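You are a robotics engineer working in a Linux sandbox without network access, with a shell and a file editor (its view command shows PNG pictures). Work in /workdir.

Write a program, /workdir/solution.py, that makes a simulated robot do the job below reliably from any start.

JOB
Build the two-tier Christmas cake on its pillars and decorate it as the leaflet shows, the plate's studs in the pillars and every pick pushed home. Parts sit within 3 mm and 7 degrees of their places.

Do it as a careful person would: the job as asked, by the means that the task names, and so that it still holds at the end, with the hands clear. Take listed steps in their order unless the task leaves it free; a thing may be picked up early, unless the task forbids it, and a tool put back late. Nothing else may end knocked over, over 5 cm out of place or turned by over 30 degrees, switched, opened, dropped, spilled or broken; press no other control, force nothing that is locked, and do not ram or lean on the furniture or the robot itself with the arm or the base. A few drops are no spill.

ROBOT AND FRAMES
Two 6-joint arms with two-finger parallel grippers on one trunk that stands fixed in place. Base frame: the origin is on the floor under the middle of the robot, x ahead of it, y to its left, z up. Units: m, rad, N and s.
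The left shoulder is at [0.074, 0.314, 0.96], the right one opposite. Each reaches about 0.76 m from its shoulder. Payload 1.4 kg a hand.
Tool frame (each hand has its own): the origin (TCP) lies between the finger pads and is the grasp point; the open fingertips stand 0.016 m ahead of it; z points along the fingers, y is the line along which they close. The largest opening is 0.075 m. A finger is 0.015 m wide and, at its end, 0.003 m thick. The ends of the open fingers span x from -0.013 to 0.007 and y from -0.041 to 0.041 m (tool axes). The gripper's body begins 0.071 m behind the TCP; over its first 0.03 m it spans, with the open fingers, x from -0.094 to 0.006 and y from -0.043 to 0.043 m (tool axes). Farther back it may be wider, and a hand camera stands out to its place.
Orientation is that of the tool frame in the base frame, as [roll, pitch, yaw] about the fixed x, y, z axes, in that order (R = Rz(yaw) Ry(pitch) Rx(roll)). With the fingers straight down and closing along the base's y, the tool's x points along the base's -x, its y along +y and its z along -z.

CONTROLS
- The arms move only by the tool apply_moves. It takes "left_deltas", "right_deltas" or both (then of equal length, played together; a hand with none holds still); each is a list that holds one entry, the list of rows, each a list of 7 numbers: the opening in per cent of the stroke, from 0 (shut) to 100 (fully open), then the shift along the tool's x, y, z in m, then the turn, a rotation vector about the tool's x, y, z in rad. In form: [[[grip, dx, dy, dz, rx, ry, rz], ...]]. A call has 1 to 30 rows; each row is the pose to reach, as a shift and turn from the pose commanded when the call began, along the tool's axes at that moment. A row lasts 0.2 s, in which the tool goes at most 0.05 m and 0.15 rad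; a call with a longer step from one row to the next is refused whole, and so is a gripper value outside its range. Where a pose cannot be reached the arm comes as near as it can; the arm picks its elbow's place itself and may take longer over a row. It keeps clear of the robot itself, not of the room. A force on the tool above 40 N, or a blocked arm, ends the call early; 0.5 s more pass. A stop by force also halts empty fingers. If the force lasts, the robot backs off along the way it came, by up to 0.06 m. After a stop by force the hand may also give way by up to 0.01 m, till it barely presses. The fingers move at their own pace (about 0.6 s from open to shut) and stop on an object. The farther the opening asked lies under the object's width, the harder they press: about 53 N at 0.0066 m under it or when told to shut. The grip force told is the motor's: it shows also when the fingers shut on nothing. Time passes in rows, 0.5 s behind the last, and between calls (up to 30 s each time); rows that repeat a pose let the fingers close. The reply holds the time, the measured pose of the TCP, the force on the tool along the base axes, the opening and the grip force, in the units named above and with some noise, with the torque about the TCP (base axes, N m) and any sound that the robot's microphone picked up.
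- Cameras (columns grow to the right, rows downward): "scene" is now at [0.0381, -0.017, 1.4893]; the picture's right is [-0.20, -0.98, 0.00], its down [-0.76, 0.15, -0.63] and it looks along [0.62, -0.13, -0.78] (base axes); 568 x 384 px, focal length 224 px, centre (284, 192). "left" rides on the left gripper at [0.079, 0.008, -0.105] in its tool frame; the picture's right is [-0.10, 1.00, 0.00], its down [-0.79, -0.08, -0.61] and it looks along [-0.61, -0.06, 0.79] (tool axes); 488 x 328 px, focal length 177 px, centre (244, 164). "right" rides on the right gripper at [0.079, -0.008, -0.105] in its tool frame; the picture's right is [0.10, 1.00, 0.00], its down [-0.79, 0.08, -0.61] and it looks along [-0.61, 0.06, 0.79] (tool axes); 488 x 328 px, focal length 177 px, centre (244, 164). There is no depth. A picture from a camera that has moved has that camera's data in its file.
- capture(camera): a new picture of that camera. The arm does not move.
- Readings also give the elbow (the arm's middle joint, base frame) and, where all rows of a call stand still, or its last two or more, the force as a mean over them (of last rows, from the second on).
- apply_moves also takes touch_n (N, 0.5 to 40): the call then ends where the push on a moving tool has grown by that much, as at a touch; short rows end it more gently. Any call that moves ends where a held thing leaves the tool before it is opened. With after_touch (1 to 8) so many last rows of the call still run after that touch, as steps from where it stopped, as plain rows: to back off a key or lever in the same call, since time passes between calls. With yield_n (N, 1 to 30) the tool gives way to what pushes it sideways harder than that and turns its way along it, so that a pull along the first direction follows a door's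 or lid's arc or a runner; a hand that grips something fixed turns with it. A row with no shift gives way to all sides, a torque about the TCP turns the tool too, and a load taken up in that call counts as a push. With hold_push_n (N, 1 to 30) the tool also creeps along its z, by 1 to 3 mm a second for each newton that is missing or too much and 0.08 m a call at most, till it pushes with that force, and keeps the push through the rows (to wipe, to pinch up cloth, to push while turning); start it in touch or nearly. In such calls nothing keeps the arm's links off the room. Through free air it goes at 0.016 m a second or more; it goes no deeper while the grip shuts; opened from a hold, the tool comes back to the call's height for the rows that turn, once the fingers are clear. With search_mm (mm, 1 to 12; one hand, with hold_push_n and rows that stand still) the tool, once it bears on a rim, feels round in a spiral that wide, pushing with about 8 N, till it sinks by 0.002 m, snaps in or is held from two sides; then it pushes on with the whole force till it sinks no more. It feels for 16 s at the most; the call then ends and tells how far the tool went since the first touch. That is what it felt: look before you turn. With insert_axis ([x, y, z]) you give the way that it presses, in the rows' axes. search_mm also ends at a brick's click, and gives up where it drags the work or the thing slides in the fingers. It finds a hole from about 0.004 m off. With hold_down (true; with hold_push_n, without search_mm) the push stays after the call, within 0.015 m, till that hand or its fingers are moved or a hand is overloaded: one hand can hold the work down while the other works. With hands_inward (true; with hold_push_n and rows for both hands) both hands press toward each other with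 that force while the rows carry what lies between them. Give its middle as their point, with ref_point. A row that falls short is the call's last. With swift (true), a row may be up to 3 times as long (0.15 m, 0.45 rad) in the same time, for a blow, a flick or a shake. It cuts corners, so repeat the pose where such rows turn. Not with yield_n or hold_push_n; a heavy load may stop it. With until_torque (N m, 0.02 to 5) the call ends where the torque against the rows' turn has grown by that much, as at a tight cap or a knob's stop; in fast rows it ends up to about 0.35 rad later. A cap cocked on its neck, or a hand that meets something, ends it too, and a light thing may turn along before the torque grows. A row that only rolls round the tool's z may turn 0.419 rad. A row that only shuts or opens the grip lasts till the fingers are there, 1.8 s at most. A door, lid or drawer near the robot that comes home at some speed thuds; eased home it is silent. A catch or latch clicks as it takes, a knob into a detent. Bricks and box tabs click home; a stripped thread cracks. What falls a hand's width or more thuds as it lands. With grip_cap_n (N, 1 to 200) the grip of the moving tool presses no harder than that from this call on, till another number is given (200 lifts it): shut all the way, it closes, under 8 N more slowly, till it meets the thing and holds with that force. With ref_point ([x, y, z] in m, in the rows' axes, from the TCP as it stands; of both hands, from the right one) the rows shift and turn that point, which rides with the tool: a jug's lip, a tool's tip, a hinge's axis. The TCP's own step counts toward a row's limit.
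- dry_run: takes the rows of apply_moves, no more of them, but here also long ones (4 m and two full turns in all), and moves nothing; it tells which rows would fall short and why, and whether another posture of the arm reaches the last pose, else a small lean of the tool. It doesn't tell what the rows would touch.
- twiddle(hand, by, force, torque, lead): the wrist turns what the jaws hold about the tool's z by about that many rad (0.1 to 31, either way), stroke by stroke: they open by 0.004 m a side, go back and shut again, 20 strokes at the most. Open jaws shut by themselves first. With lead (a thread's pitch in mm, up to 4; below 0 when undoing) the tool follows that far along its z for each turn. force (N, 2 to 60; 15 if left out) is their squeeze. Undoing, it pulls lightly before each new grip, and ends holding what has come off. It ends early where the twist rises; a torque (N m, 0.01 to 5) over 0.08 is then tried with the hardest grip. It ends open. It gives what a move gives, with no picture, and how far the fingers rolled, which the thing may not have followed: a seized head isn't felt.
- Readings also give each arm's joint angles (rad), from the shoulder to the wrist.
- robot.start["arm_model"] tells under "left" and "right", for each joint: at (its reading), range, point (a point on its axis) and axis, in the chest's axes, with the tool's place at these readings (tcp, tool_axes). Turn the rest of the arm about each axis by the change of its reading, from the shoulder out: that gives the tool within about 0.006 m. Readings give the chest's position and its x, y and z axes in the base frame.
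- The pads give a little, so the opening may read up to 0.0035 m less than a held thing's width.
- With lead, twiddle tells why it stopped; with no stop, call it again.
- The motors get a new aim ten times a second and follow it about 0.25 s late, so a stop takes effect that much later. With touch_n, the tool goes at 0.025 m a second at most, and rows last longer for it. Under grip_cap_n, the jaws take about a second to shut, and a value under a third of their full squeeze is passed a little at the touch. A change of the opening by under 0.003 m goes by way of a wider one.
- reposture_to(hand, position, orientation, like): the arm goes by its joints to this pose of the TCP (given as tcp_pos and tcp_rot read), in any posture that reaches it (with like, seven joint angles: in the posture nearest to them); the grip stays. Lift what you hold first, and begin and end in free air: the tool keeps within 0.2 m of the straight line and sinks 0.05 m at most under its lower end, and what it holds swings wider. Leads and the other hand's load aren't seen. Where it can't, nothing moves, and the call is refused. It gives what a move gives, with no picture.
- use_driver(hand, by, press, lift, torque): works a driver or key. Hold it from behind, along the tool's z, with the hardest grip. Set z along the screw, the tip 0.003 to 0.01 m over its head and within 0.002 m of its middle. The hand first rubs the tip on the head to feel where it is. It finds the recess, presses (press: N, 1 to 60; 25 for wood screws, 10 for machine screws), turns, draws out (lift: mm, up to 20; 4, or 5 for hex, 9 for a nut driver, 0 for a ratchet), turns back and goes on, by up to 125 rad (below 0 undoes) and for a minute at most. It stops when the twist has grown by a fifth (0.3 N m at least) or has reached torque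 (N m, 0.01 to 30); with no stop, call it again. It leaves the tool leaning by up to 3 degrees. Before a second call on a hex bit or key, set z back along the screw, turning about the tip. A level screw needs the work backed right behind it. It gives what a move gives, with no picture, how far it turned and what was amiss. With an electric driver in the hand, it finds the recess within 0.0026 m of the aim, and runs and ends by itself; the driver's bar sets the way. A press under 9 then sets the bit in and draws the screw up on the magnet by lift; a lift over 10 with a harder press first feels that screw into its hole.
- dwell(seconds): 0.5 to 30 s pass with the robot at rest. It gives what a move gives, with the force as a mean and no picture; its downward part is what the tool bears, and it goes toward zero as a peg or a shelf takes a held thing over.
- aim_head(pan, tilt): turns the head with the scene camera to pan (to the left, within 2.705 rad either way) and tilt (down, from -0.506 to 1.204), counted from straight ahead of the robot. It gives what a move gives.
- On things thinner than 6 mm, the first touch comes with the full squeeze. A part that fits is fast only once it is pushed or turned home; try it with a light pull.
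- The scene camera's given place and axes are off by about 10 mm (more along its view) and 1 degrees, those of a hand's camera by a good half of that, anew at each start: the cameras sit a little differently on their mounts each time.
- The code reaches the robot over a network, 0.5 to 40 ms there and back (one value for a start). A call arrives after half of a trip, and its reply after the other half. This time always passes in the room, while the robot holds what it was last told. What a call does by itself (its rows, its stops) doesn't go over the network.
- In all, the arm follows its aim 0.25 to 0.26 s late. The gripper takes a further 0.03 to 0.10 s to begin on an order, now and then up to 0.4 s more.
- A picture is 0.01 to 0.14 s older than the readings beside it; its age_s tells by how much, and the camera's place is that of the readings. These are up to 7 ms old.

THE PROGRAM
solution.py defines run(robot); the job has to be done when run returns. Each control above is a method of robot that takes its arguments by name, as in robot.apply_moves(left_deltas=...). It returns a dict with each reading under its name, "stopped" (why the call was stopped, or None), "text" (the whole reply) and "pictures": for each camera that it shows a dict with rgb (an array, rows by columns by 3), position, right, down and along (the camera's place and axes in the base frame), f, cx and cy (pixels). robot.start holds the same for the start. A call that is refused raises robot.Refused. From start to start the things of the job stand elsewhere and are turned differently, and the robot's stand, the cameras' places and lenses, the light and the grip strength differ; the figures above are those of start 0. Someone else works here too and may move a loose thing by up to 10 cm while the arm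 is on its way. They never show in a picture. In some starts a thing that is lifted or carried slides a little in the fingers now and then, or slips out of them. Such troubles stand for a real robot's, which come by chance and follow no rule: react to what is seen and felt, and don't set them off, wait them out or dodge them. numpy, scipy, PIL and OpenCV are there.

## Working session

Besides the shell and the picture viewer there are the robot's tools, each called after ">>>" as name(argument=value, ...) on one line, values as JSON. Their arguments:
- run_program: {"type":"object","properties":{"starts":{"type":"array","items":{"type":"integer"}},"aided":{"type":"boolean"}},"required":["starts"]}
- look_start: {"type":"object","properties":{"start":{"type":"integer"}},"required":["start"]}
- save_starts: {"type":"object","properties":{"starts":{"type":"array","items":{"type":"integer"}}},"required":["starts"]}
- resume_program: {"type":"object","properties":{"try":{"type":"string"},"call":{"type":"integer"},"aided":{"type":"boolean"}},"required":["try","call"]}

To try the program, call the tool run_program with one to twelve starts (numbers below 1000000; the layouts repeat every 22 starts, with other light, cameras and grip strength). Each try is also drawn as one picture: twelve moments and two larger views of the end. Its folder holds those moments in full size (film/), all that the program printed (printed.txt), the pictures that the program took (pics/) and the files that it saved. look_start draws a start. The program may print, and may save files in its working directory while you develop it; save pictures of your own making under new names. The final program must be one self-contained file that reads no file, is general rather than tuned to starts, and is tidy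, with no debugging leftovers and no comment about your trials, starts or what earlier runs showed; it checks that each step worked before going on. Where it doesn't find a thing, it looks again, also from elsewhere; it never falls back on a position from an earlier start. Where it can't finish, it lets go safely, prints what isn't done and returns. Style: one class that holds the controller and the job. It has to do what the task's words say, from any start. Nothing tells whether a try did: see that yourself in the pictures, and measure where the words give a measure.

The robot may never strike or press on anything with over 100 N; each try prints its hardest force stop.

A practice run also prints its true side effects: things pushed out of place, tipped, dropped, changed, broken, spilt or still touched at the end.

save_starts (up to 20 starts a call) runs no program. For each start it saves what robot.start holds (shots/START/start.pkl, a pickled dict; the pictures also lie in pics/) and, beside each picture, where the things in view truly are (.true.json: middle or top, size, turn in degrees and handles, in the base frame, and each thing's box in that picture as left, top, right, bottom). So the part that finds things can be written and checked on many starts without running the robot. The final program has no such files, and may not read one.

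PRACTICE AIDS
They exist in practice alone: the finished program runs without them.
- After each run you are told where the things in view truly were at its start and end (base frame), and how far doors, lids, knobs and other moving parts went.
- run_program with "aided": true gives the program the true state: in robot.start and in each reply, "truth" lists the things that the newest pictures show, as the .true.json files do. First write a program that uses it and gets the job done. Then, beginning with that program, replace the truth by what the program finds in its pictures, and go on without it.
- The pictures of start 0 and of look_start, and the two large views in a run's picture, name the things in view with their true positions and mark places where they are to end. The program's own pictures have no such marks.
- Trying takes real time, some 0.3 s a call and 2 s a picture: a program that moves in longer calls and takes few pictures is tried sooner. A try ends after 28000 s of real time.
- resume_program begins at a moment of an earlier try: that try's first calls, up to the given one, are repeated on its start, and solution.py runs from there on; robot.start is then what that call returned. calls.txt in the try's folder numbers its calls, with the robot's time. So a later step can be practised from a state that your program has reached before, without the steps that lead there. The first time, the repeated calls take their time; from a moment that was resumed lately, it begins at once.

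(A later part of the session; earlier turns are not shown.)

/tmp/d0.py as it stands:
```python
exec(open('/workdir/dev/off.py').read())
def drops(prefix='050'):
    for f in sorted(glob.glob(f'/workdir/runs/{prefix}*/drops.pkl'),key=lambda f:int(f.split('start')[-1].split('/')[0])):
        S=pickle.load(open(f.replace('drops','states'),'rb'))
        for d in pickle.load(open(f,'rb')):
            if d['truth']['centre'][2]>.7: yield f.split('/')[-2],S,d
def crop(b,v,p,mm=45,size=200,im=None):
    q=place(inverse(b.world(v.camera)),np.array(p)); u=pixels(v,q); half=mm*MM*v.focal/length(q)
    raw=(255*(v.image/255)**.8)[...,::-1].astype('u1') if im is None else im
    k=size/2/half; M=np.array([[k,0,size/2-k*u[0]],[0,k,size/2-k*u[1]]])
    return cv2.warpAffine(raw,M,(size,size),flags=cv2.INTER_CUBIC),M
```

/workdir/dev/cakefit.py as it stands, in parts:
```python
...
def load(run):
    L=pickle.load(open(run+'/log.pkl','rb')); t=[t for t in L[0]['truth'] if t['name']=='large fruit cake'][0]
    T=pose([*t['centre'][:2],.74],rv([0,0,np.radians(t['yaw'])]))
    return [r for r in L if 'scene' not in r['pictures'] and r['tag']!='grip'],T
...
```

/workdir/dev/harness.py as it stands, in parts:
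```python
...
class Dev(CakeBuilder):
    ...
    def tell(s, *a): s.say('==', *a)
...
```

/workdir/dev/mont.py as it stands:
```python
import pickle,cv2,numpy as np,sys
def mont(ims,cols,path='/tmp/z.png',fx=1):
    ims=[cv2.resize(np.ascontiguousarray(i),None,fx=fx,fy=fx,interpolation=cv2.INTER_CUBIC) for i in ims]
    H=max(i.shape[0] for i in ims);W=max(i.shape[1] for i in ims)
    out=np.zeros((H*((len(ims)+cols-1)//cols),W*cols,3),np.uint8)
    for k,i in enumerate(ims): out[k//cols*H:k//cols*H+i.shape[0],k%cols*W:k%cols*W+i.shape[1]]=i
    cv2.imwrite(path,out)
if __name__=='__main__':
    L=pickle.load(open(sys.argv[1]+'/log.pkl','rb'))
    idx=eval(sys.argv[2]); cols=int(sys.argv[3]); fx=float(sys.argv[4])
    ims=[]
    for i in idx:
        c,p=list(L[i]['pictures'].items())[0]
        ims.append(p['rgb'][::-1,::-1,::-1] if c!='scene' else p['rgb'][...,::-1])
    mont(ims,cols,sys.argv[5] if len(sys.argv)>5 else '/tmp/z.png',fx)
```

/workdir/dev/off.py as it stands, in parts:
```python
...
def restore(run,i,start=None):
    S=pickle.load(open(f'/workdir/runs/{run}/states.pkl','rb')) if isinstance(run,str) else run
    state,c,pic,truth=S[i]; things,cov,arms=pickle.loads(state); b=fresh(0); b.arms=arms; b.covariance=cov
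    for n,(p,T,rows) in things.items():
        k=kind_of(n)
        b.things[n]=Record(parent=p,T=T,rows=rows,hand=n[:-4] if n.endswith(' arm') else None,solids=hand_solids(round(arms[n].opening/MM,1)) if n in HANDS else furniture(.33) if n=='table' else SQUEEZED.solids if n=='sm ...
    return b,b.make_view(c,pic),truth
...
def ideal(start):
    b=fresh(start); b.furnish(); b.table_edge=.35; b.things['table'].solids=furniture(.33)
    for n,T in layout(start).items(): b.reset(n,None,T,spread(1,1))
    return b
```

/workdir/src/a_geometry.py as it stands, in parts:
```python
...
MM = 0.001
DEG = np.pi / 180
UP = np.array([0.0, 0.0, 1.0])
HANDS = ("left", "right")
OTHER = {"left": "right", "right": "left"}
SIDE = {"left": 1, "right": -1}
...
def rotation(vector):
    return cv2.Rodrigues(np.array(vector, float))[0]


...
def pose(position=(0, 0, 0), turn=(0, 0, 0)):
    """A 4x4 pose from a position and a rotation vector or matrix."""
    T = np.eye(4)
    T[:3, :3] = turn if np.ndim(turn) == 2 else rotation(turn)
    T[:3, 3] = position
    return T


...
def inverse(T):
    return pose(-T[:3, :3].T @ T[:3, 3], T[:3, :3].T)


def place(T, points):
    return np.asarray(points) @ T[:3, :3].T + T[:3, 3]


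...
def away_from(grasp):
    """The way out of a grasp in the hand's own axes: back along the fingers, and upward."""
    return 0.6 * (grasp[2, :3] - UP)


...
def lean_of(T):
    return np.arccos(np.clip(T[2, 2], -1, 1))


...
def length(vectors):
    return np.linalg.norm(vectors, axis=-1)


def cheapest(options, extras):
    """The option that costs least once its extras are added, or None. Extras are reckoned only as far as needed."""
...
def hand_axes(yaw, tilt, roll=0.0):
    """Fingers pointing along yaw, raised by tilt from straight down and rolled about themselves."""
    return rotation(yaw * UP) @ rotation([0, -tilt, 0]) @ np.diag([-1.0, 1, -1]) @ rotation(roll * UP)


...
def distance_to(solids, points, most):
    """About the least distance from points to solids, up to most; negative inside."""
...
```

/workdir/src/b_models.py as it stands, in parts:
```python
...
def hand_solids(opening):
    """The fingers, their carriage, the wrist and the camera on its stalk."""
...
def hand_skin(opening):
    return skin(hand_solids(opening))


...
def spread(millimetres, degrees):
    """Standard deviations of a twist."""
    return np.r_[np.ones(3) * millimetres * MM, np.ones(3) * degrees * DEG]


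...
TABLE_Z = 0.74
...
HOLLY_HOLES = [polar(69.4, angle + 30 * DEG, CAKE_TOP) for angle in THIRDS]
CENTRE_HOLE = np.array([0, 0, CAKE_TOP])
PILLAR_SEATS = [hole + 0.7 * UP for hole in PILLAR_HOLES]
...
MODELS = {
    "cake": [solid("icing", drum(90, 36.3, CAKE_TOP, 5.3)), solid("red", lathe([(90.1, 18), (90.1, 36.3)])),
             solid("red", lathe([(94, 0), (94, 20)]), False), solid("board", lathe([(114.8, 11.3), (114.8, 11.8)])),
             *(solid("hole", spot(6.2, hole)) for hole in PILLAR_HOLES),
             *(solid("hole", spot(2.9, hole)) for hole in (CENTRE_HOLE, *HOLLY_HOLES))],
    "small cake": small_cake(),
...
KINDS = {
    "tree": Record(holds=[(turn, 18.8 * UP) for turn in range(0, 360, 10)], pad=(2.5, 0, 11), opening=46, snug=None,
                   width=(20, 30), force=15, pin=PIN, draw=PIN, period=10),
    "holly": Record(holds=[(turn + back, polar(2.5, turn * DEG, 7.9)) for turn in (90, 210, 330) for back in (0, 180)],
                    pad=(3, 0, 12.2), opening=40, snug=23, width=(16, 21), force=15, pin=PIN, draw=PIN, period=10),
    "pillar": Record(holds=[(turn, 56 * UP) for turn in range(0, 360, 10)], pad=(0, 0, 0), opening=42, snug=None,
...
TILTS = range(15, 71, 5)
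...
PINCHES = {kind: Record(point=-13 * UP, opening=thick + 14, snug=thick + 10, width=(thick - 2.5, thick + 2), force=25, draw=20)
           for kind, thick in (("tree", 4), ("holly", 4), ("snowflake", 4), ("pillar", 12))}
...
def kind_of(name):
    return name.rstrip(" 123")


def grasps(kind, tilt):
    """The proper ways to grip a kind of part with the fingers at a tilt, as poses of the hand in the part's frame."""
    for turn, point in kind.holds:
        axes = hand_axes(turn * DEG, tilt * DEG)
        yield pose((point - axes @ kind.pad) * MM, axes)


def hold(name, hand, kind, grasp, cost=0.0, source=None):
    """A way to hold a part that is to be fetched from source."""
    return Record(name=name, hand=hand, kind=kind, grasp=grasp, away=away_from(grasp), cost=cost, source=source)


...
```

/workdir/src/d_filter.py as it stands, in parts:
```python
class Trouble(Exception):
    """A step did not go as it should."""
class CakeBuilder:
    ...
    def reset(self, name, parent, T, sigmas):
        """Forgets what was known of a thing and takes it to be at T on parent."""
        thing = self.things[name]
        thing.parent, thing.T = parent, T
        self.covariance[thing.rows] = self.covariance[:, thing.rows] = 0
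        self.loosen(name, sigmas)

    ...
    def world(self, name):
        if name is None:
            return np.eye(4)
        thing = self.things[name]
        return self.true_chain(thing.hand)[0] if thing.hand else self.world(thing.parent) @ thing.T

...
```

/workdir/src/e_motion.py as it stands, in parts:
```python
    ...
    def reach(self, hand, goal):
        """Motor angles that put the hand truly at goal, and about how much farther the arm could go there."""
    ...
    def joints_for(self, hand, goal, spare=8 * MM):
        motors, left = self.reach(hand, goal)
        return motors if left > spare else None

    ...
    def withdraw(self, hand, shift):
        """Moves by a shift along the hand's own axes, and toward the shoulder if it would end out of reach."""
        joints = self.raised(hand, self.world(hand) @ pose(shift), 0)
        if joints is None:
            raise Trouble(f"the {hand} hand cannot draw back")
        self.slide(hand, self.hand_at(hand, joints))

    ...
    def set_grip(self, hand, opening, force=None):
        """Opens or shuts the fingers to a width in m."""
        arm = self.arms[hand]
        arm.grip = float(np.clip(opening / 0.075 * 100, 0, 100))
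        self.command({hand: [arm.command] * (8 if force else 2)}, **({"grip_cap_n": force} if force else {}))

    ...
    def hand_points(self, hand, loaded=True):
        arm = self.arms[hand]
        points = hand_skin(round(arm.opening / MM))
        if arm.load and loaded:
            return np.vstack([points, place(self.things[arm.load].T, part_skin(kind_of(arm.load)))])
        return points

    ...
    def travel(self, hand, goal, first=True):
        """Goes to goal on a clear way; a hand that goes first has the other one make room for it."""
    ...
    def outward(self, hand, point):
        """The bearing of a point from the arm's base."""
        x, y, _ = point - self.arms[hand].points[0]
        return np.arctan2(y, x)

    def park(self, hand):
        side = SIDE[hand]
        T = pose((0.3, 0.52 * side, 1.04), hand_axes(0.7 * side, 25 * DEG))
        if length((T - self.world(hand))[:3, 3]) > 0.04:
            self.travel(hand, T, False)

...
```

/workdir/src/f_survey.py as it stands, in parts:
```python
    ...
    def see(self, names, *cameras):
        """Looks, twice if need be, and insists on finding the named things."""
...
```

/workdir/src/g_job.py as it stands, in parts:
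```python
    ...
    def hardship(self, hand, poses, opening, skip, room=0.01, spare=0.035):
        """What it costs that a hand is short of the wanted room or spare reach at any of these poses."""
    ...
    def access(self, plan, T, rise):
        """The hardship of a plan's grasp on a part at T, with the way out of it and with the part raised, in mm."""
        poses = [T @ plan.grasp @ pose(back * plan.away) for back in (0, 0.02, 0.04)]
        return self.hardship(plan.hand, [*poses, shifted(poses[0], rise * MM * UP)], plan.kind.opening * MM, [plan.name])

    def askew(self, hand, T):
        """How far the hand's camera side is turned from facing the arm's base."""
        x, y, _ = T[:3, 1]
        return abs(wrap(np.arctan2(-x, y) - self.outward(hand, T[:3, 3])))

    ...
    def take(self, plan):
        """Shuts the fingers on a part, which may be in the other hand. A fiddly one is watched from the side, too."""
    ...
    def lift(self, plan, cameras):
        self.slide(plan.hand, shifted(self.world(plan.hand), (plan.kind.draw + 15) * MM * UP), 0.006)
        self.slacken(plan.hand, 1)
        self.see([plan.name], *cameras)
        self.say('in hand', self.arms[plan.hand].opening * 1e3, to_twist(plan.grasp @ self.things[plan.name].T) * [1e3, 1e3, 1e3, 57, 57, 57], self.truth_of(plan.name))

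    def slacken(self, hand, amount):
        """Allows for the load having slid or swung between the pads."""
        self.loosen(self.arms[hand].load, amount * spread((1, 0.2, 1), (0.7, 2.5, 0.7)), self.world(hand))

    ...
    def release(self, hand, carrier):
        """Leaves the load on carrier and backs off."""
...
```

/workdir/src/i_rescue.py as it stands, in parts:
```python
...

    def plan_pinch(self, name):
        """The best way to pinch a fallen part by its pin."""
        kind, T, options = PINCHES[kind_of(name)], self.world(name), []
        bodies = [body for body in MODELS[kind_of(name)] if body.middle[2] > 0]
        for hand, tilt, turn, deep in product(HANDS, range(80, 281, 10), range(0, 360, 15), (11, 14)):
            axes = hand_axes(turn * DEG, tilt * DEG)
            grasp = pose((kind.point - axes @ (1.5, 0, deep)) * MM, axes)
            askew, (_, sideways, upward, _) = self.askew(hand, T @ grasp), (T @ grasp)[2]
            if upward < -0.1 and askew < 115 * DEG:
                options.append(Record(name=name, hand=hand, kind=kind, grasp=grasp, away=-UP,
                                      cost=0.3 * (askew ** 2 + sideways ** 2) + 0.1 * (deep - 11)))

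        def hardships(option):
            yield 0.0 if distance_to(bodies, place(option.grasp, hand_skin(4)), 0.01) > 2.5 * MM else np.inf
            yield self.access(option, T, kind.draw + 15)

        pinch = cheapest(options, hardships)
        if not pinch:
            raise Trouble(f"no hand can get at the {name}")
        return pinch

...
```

```bash
cd /workdir; cat > /tmp/g5.py <<'E'
exec(open('/workdir/dev/off.py').read())
def leeway(hand, axes, point):
    x, z = axes[..., 0], axes[..., 2]
    out = point - 0.166 * z - 0.044 * x - (0.06, SIDE[hand] * 0.3, 0.96)
    radius = length(out[..., :2])
    ahead = out * [1, 1, 0] / radius[..., None]
    pitch = np.arctan2(z[..., 2], (z * ahead).sum(-1))
    far, high = radius - 0.02 - 0.074 * np.cos(pitch), out[..., 2] - 0.074 * np.sin(pitch)
    span = np.hypot(far, high)
    forearm = np.arctan2(high, far) - np.arccos(np.minimum(span / 0.516, 1)) - 0.24
    yaw = np.arcsin(np.cross(ahead, z)[..., 2])
    roll = np.arccos(np.clip(np.sin(pitch) * (x * ahead).sum(-1) - np.cos(pitch) * x[..., 2], -1, 1))
    return np.min([1.53 - abs(yaw), 1.53 - abs(forearm - pitch), 2.06 - roll, 10 * (0.516 - span)], 0)
if __name__=='__main__':
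  b=ideal(0); R=Rotation.random(8000,random_state=0).as_matrix(); p=np.array([.5,0,.98])
  L=leeway('left',R[:300],p); r=np.array([b.reach('left',pose(p,x))[1] for x in R[:300]])
  print('agree',((L>.1)==(r>.005)).mean(),(L>.1).mean(),(r>.005).mean(), ((L>.15)&(r<.005)).sum())
  for p in ([.5,0,.97],[.45,0,1.05],[.42,0,.9]):
    p=np.array(p); Lg=leeway('left',R,p); G=R[Lg>.1]; Lg=Lg[Lg>.1]; print(p,len(G))
    for pt in (90,110,130,150,180,210,230,250,270):
        row=[]
        for tt in (20,35,50,65):
            m=[]
            for turn in range(0,360,30):
                X=hand_axes(0,pt*DEG).T@hand_axes(turn*DEG,tt*DEG)
                m.append(np.minimum(Lg,leeway('right',G@X,p)).max()/DEG)
            row.append(' '.join('%2.0f'%v if v>5 else ' .' for v in m))
        print('%3d'%pt,' | '.join(row))
E
python3 /tmp/g5.py
```

```text
agree 0.9966666666666667 0.12 0.12333333333333334 0
[0.5 0.0 1.0] 906
 90 46 55 64 63 59 57 51 40 18 15 26 39 | 48 66 73 65 59 48 43 36 20 16 26 35 | 50 68 72 64 51 40 39 28 10 16 23 35 | 54 69 77 63 47 35 30 19  .  6 20 35
110 41 55 59 55 47 46 41 36 25 15 19 29 | 46 59 65 56 46 33 35 27 16 15 19 40 | 47 60 64 60 43 31 25 19  8  9 19 40 | 50 69 70 60 42 26 17  9  . 12 25 38
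130 37 48 45 40 33 31 30 27 22 19 21 29 | 39 53 54 46 38 27 25 20 11 12 21 27 | 46 51 60 47 38 26 16  9  . 12 23 25 | 48 56 61 50 42 26 20  .  . 14 27 39
150 30 38 33 33 27 22 19 17 14 14 19 29 | 35 45 40 34 27 23 15  7  9 12 19 34 | 38 44 47 40 34 23 22  .  . 15 27 37 | 46 50 52 48 42 34 20  .  . 14 26 36
180 17 17 19 23 23 23 22 15 13 17 17 17 | 27 25 25 29 26 24 20 12  6 17 26 28 | 30 32 30 36 32 29 20 12  9 17 23 32 | 35 36 39 39 36 31 20 12  9 17 22 33
210 15 14 12  9 18 15 20 20 20 14 14 14 | 14 11  6 13 23 23 20 20 20 14 14 15 | 17 22 16 19 23 27 21 20 19 14 16 24 | 27 25 27 22 33 28 22 20 16 14 18 27
230 26 27 20 13 14 17 21 26 28 25 20 20 | 20 16 14 17 19 18 21 25 28 20 14 14 | 11 10 14 14 24 22 21 22 28 14 14 15 | 16 13 20 14 26 25 24 20 28 14 14 24
250 30 33 23  8 16 16 22 26 33 30 30 28 | 27 25 22  9 21 22 21 26 30 28 23 20 | 20 23 15 15 25 25 25 26 30 25 14 14 | 12  9  8 18 26 25 23 19 30 14 14 14
270 36 40 21 20 22 22 21 26 40 33 33 33 | 31 38 21 13 23 24 25 27 34 30 30 30 | 27 30 24  8 22 23 22 24 33 30 25 20 | 23 24 16 16 20 25 33 25 28 25 14 14
[0.5 0.0 1.1] 922
 90 46 63 64 67 64 64 53 41 23 12 26 37 | 46 65 72 72 64 54 46 38 22 13 22 33 | 46 67 74 70 60 43 42 31 12 14 21 31 | 45 65 81 70 53 39 33 22  .  . 16 30
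110 45 54 64 61 54 52 44 38 26 17 30 31 | 46 63 71 62 48 42 38 30 19 16 27 37 | 44 65 74 63 46 35 28 21 11 15 23 37 | 46 68 73 63 45 31 22 13  . 12 21 37
130 38 50 54 50 41 38 35 29 22 14 19 31 | 42 55 60 48 40 32 28 23 11 11 20 35 | 46 57 62 53 40 29 18 13  . 11 27 35 | 44 59 65 53 44 32 22  .  . 12 30 38
150 36 43 37 35 31 24 25 20 16 15 21 26 | 37 47 45 39 33 25 18  9 13 18 30 35 | 38 47 50 43 37 30 25  .  . 18 26 39 | 46 53 57 53 44 36 23  .  . 12 25 35
180 25 25 23 25 26 26 25 18 11 17 21 21 | 30 30 32 34 32 30 23 17  6 17 26 26 | 36 41 40 37 34 30 23 18  . 17 26 32 | 37 41 40 38 42 33 24 18  . 12 26 36
210 20 18 18 15 18 20 23 25 21 18 14 15 | 17 12 17 23 24 24 24 25 18 14 15 21 | 25 23 19 25 30 31 26 19 19 14 19 26 | 30 31 27 28 35 30 26 18 18 14 21 39
230 28 32 23 12 21 18 24 25 32 28 28 27 | 22 20 15 20 26 26 26 25 29 28 18 14 | 13 15 17 16 28 26 26 25 25 18 14 16 | 22 17 20 17 27 26 26 22 25 14 15 26
250 32 34 27 12 19 19 26 28 34 32 32 32 | 29 32 22 12 21 21 26 27 32 31 28 28 | 25 26 15 12 23 21 26 22 31 28 18 17 | 15 15 13 20 23 21 26 22 27 24 14 15
270 39 40 23 17 21 21 26 36 39 39 37 37 | 35 39 21 11 21 21 26 32 39 32 32 32 | 32 37 21 10 20 21 26 22 31 31 28 28 | 28 27 17 12 17 21 28 22 25 28 14 18
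[0.4 0.0 0.9] 1053
 90 50 58 71 68 62 52 54 44 26 17 27 39 | 52 62 71 65 57 49 46 42 25 17 27 37 | 50 65 78 67 51 45 35 33 14 17 27 38 | 50 70 74 63 51 35 26 24 10 17 23 37
110 43 50 58 50 47 45 41 37 31 23 31 37 | 50 55 61 57 45 37 31 28 21 18 30 37 | 51 62 67 53 43 30 21 23 13 21 31 38 | 50 65 65 57 44 29 15 13 11 20 31 38
130 36 42 46 45 37 34 27 30 28 13 22 25 | 43 46 52 43 35 29 19 19 16 18 19 35 | 51 51 55 49 36 26 10 11 10 19 31 40 | 51 63 59 50 42 26 12  .  7 17 33 42
150 30 32 36 30 28 25 18 15 17 11 20 30 | 37 37 41 36 29 20  7 11 13 19 27 30 | 40 43 42 42 33 26 13  .  7 22 36 31 | 48 51 47 46 40 26 13  .  8 21 33 37
180 12 13 15 15 15 13 13  .  5  6 10  9 | 21 21 23 23 21 18 13  .  9 18 21 21 | 30 29 31 28 27 21 14  .  9 21 29 31 | 37 38 38 34 34 24 15  9  . 12 34 33
210  9 14 13 11 11 11 14 14 12 12 12 10 |  6 14 10 16 15 11 15 14 15 13 20 16 | 12 18 21 23 22 17 16 14 18 14 26 21 | 21 25 28 25 31 21 16 14 13 16 30 28
230 18 21 25 13 11  8 15 20 23 27 21 17 | 11 20 19 11 15 13 15 22 23 20 16 11 |  . 13 11 24 21 21 15 18 23 17 19 16 |  9 16 20 24 28 21 14 17 17 17 21 21
250 30 34 28 13 13 13 15 23 29 35 32 27 | 21 27 23 20 21 14 13 17 29 30 27 21 | 14 23 23 20 21 17 17 18 28 27 17 12 |  8 17 19 24 21 22 26 21 24 27 14 18
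270 36 43 33 19 11 12 13 24 34 39 37 36 | 33 36 31 16 19 19 21 18 30 37 33 33 | 27 35 30 17 25 28 26 26 25 30 27 25 | 14 29 27 19 29 35 40 36 25 27 17 16
```

```bash
cd /workdir; python3 - <<'E'
exec(open('/dev/stdin').read()) if False else None
s=open('src/i_rescue.py').read()
a=s.index('    def plan_pinch'); 
s=s[:a]+'''    def leeway(self, hand, axes, point):
        """About how far the wrist stays from its limits, in rad, for many orientations of the hand at a point."""
        base, shoulder = self.arms[hand].points[:2]
        x, z = axes[..., 0], axes[..., 2]
        wrist = point - 0.166 * z - 0.044 * x - (*base[:2], shoulder[2])
        radius = length(wrist[:, :2])
        ahead = wrist * [1, 1, 0] / radius[:, None]
        pitch, yaw = np.arctan2(z[:, 2], (z * ahead).sum(1)), np.arcsin(np.cross(ahead, z)[:, 2])
        roll = np.arccos(np.clip(np.sin(pitch) * (x * ahead).sum(1) - np.cos(pitch) * x[:, 2], -1, 1))
        far, high = radius - 0.02 - 0.074 * np.cos(pitch), wrist[:, 2] - 0.074 * np.sin(pitch)
        stretch = np.hypot(far, high) / 0.516
        forearm = np.arctan2(high, far) - np.arccos(np.minimum(stretch, 1)) - 0.24
        return np.min([1.53 - abs(yaw), 1.53 - abs(forearm - pitch), 2.06 - roll, 5 * (1 - stretch)], axis=0)

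    def seatings(self, name, hand, carrier, seat):
        """What it costs a hand to put a part into a seat, for each tilt of the fingers at which it can."""
        kind = KINDS[kind_of(name)]
        plans = {tilt: self.plan([hold(name, hand, kind, next(grasps(kind, tilt)))], carrier, seat) for tilt in TILTS}
        return {tilt: plan.cost for tilt, plan in plans.items() if plan}

    def plan_pick_up(self, name, givers):
        """The best way to pick up a fallen part: by its pin and with one of the givers, else just to lay it elsewhere."""
        pinch, kind, T, options = PINCHES[kind_of(name)], KINDS[kind_of(name)], self.world(name), []
        bodies = [body for body in MODELS[kind_of(name)] if body.middle[2] > 0]
        ways = [(kind, grasp, 4.0) for tilt in range(-120, 121, 10) for grasp in grasps(kind, tilt)]
        for tilt, turn, deep in product(range(80, 281, 10), range(0, 360, 15), (11, 14)):
            axes = hand_axes(turn * DEG, tilt * DEG)
            ways.append((pinch, pose((pinch.point - axes @ (1.5, 0, deep)) * MM, axes), 0.1 * (deep - 11) + 0.002 * tilt))
        for hand, (grip, grasp, cost) in product(HANDS, ways):
            askew, (_, sideways, upward, _) = self.askew(hand, T @ grasp), (T @ grasp)[2]
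            if upward < -0.1 and askew < 115 * DEG:
                cost += 0.3 * (askew ** 2 + sideways ** 2) + 3 * (grip is pinch and hand not in givers)
                options.append(Record(name=name, hand=hand, kind=grip, grasp=grasp, away=-UP, cost=cost))

        def hardships(option):
            fouls = option.kind is pinch and distance_to(bodies, place(option.grasp, hand_skin(4)), 0.01) < 2.5 * MM
            yield np.inf if fouls else 0.0
            yield self.access(option, T, 35)

        best = cheapest(options, hardships)
        if not best:
            raise Trouble(f"no hand can get at the {name}")
        return best

    def plan_hand_over(self, name, seatings):
        """How the free hand can take a held part at one of the tilts that suit its seat, and where it is offered."""
        giver, held, kind = self.things[name].parent, self.things[name].T, KINDS[kind_of(name)]
        taker, turns, options = OTHER[giver], Rotation.random(8000, random_state=0).as_matrix(), []
        meetings = []
        for count, height in enumerate((0.22, 0.28, 0.34)):
            point = np.array([0.5, self.world("cake")[1, 3], TABLE_Z + height])
            leeway = self.leeway(giver, turns, point)
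            meetings.append((point, turns[leeway > 0.1], leeway[leeway > 0.1], 0.1 * count))
        for tilt in seatings:
            for grasp in grasps(kind, tilt):
                points = [place(held @ grasp @ pose(back * away_from(grasp)), hand_skin(kind.opening)) for back in (0, 0.04)]
                room = distance_to(hand_solids(20), np.vstack(points), 0.01)
                for point, axes, leeway, cost in meetings if room > 3 * MM else ():
                    both = np.minimum(leeway, self.leeway(taker, axes @ (held @ grasp)[:3, :3], point + axes @ (held @ grasp)[:3, 3]))
                    for index in np.argsort(-both)[:4]:
                        options.append(hold(name, taker, kind, grasp, cost + seatings[tilt] - 40 * room - 2 * both[index]))
                        options[-1].offer = pose(point, axes[index])

        def hardships(option):
            yield self.hardship(giver, [option.offer, option.offer @ pose(-0.05 * UP)], 0.02, [name], 0.03, 0.02)
            poses = [option.offer @ held @ option.grasp @ pose(back * option.away) for back in (0, 0.07)]
            yield self.hardship(taker, poses, kind.opening * MM, [name], 0.03, 0.02)

        return cheapest(options, hardships)

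    def regrasp(self, name, carrier, seat):
        """Picks up a fallen part and passes it to the other hand, or else lays it where it is easier to get at."""
        seatings = {hand: self.seatings(name, hand, carrier, seat) for hand in HANDS}
        if self.things[name].parent is None:
            plan = self.plan_pick_up(name, [hand for hand in HANDS if seatings[OTHER[hand]]])
            self.tell('pick up', plan.hand, 180 - lean_of(plan.grasp) / DEG, 'cost', plan.cost * 100, self.reading['time'])
            self.lift(plan, self.take(plan))
        giver = self.things[name].parent
        plan = self.plan_hand_over(name, seatings[OTHER[giver]])
        if not plan:
            self.put_down(giver)
            raise Trouble(f"the {name} cannot be passed on as it was held")
        self.tell('hand over', 180 - lean_of(plan.grasp) / DEG, 'cost', plan.cost * 100, self.reading['time'])
        self.park(plan.hand)
        self.travel(giver, plan.offer)
        self.slacken(giver, 1)
        cameras = self.take(plan)
        self.set_grip(giver, self.arms[giver].opening + 0.016)
        self.withdraw(giver, -0.05 * UP)
        self.slacken(plan.hand, 2)
        self.see([name], *cameras)

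    def put_down(self, hand):
        """Lays a hand's load on a free spot of the table, if possible within reach of both hands."""
        self.park(hand)
        here = self.world(hand)
        drop = place(here, self.hand_points(hand))[:, 2].min() - TABLE_Z - 0.005
        for y, x, side in product(np.arange(0.04, 0.55, 0.03), (0.08, 0.12, 0.18), (SIDE[hand], -SIDE[hand])):
            point = np.array([self.table_edge + x, side * y, here[2, 3] - drop])
            turn = self.outward(hand, point) - self.outward(hand, here[:3, 3])
            T = pose(point, rotation(turn * UP) @ here[:3, :3])
            if self.joints_for(hand, T) is not None and self.room(hand, T, ["table", *HANDS]) > 0.03:
                self.travel(hand, T)
                return self.release(hand, None)
        raise Trouble("there is no free spot on the table")
'''
open('src/i_rescue.py','w').write(s)
E
cat > /tmp/d4.py <<'E'
exec(open('/tmp/d0.py').read())
for kind in sys.argv[1:]:
  for run,d,T in pickle.load(open('/tmp/found_%s.pkl'%kind,'rb')):
    b,v,t=restore(run,d['states'][1]); n=d['name']; b.table_edge=.35; b.reset(n,None,T,spread(1,1)); t0=time.time()
    holes={'tree':[CENTRE_HOLE],'holly':HOLLY_HOLES,'pillar':PILLAR_SEATS}[kind]
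    hole=max(holes,key=lambda hole: length(place(b.world("cake"), hole * MM) - b.arms["left"].points[0])); seat=pose(hole*MM)
    msg='%s %s t%d %s'%(run[9:],n,d['truth']['tilt'],d['truth']['centre'])
    S={h:b.seatings(n,h,'cake',seat) for h in HANDS}; msg+=' seat %d/%d %.0fs'%(len(S['left']),len(S['right']),time.time()-t0); t0=time.time()
    try:
        q=b.plan_pick_up(n,[h for h in HANDS if S[OTHER[h]]]); msg+=' %s %s t%.0f %.2f %.0fs'%('pinch' if q.kind.force==25 else 'BODY',q.hand,180-lean_of(q.grasp)/DEG,q.cost,time.time()-t0); t0=time.time()
        b.reset(n,q.hand,inverse(q.grasp),spread(1,1)); b.arms[q.hand].load=n
        h=b.plan_hand_over(n,S[OTHER[q.hand]])
        msg+=' over %s %.0fs'%('t%.0f %.2f z%.2f %s %s'%(180-lean_of(h.grasp)/DEG,h.cost,h.offer[2,3],(b.reach(q.hand,h.offer)[0][3:]/DEG).round().astype(int),(b.reach(h.hand,h.offer@b.things[n].T@h.grasp)[0][3:]/DEG).round().astype(int)) if h else '-',time.time()-t0)
    except Trouble as e: msg+=' '+str(e)
    print(msg,flush=True)
E
(timeout 550 python3 /tmp/d4.py tree pillar > /tmp/d4a.txt 2>&1 &) ; timeout 550 python3 /tmp/d4.py holly > /tmp/d4b.txt 2>&1; cat /tmp/d4a.txt /tmp/d4b.txt
```

```text
1 tree t102 [0.589, -0.043, 0.84] seat 8/10 2s pinch left t150 0.30 0s over t70 -2.31 z1.02 [-31  79 -10] [14 62 59] 1s
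2 tree t102 [0.716, 0.111, 0.753] seat 6/8 2s no hand can get at the tree
3 tree t102 [0.538, 0.219, 0.789] seat 8/10 1s pinch left t130 1.22 3s over t70 -2.62 z0.96 [-19  96 -17] [18 68 52] 1s
4 tree t102 [0.652, 0.129, 0.753] seat 9/10 2s pinch left t130 0.68 2s over t70 -2.60 z0.96 [-22  94 -16] [14 66 50] 1s
5 tree t102 [0.543, 0.085, 0.753] seat 7/10 2s pinch right t140 0.49 1s over t70 -2.47 z0.96 [-28  69  -9] [ 8 66 58] 1s
6 tree t102 [0.614, 0.144, 0.788] seat 5/7 2s pinch left t150 0.55 2s over t65 -2.32 z0.96 [-24  78 -23] [27 56 63] 1s
8 tree t102 [0.603, 0.173, 0.789] seat 7/10 2s pinch left t150 0.56 2s over t70 -2.36 z0.96 [-24  83 -21] [26 60 64] 1s
9 tree t102 [0.611, 0.2, 0.789] seat 7/9 2s no hand can get at the tree
12 tree t102 [0.608, 0.131, 0.752] seat 6/8 2s no hand can get at the tree
13 tree t102 [0.553, 0.262, 0.789] seat 7/6 2s pinch left t130 0.87 1s over t70 -2.60 z1.02 [-16  71  -6] [ 5 69 51] 1s
1 pillar 1 t89 [0.564, 0.129, 0.751] seat 5/6 2s no hand can get at the pillar 1
2 pillar 1 t89 [0.361, -0.052, 0.751] seat 2/4 2s pinch left t90 1.47 1s over t60 -1.32 z0.96 [41 68 85] [-46 139  93] 0s
5 pillar 2 t96 [0.515, 0.316, 0.787] seat 3/6 2s pinch left t90 1.16 1s over t50 -1.48 z1.02 [34 62 83] [-42 140  80] 0s
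6 pillar 2 t89 [0.605, 0.033, 0.838] seat 2/4 2s pinch left t120 0.26 0s over t65 -2.73 z1.02 [-12  78 -23] [11 72 49] 0s
8 pillar 1 t89 [0.705, 0.093, 0.751] seat 3/6 2s pinch left t140 0.36 0s over t60 -2.46 z0.96 [-30  72 -23] [24 65 62] 0s
13 pillar 3 t106 [0.583, 0.163, 0.77] seat 2/3 2s pinch left t80 1.03 1s over t70 -1.49 z0.96 [13 38 69] [-55  35 -80] 0s
1 holly 2 t180 [0.465, 0.247, 0.793] seat 5/9 4s pinch left t180 0.36 0s over t70 -1.79 z0.96 [-47  75 -55] [33 47 72] 0s
1 holly 3 t129 [0.59, 0.166, 0.759] seat 5/9 4s pinch left t170 0.38 0s over t70 -1.73 z0.96 [-47  58 -58] [24 45 79] 0s
1 holly 1 t136 [0.553, 0.147, 0.758] seat 5/9 3s pinch left t110 0.63 1s over t60 -1.27 z0.96 [20 55 93] [-54 134  92] 0s
2 holly 2 t180 [0.484, 0.054, 0.757] seat 0/7 2s pinch left t160 0.41 0s over t70 -1.57 z0.96 [-18  76  73] [40 41 83] 0s
3 holly 3 t117 [0.504, 0.007, 0.84] seat 6/11 3s pinch left t140 0.35 0s over t70 -2.18 z0.96 [-28  69   5] [ 9 56 49] 0s
3 holly 1 t136 [0.479, 0.178, 0.794] seat 6/11 3s pinch right t180 0.38 0s over t70 -1.58 z0.96 [-52  75  -3] [ 1 40 74] 0s
3 holly 2 t180 [0.555, 0.099, 0.757] seat 6/11 3s pinch left t150 0.43 0s over t70 -1.36 z1.02 [-51  63  14] [50 38 86] 0s
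4 holly 2 t59 [0.471, 0.212, 0.788] seat 6/9 4s BODY right t10 4.03 2s over - 0s
4 holly 1 t117 [0.503, 0.207, 0.794] seat 6/9 4s pinch left t160 0.50 0s over t70 -2.09 z0.96 [-30  67   7] [30 55 63] 0s
4 holly 3 t180 [0.562, -0.018, 0.844] seat 6/9 4s pinch right t140 0.44 0s over t50 -1.03 z0.96 [34 32 76] [-64 112  94] 0s
5 holly 1 t59 [0.444, 0.274, 0.784] seat 5/10 3s pinch left t80 1.60 2s over t30 -1.49 z1.02 [21 45 72] [-52  84 -60] 0s
5 holly 2 t107 [0.45, 0.285, 0.789] seat 5/10 3s pinch left t130 0.92 1s over t70 -1.45 z0.96 [-44 113  74] [55 46 84] 0s
5 holly 3 t180 [0.392, -0.074, 0.757] seat 5/10 3s pinch right t170 0.38 1s over t65 -1.45 z0.96 [-52  71  32] [ 7 36 84] 0s
6 holly 1 t180 [0.515, 0.269, 0.793] seat 2/7 2s pinch left t170 0.38 0s over t70 -1.62 z0.96 [-26  66  45] [36 38 81] 0s
6 holly 2 t180 [0.537, 0.198, 0.793] seat 2/7 2s pinch left t150 0.42 0s over t65 -1.46 z0.96 [-52  73  48] [55 38 84] 0s
6 holly 3 t136 [0.492, 0.006, 0.755] seat 2/7 2s pinch left t180 0.42 0s over t70 -1.82 z0.96 [-41  61  23] [21 46 76] 0s
8 holly 2 t107 [0.434, 0.066, 0.753] seat 4/9 3s pinch left t130 0.36 0s over t70 -2.35 z1.08 [-17  80 -13] [14 68 46] 0s
8 holly 1 t180 [0.467, 0.223, 0.793] seat 4/9 3s pinch left t180 0.36 0s over t70 -1.82 z0.96 [-46  76 -58] [40 46 70] 0s
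8 holly 3 t180 [0.597, -0.019, 0.844] seat 4/9 3s pinch right t130 0.46 0s over t70 -0.51 z1.02 [48 45 88] [-56 134  89] 0s
9 holly 1 t180 [0.635, 0.084, 0.757] seat 4/9 3s pinch left t120 0.56 1s over t70 -1.48 z0.96 [-49 132  62] [44 36 79] 0s
9 holly 2 t107 [0.43, -0.175, 0.753] seat 4/9 3s pinch right t130 0.30 0s over t70 -2.03 z0.96 [-30  68 -11] [ 9 76 53] 0s
9 holly 3 t172 [0.629, 0.099, 0.758] seat 4/9 3s no hand can get at the holly 3
12 holly 3 t136 [0.535, 0.115, 0.758] seat 3/8 2s pinch right t180 0.39 0s over t70 -1.40 z0.96 [-54  73   1] [ 2 41 80] 0s
12 holly 1 t180 [0.443, 0.093, 0.757] seat 3/8 2s pinch left t180 0.36 0s over t70 -1.82 z0.96 [-40  63  27] [18 47 80] 0s
12 holly 2 t180 [0.535, 0.152, 0.757] seat 3/8 2s pinch right t130 0.56 2s over t70 -1.02 z1.02 [12 41 93] [-59 135  88] 0s
13 holly 2 t136 [0.473, 0.256, 0.791] seat 5/7 3s pinch left t160 0.32 0s over t70 -2.03 z0.96 [-30  71  -6] [21 57 70] 0s
13 holly 1 t136 [0.526, 0.112, 0.759] seat 5/7 3s pinch left t130 0.53 0s over t70 -1.21 z0.96 [-47 134  97] [39 46 74] 0s
13 holly 3 t180 [0.465, 0.174, 0.757] seat 5/7 3s pinch left t180 0.37 0s over t70 -1.71 z0.96 [-49  69  27] [24 45 72] 0s
```

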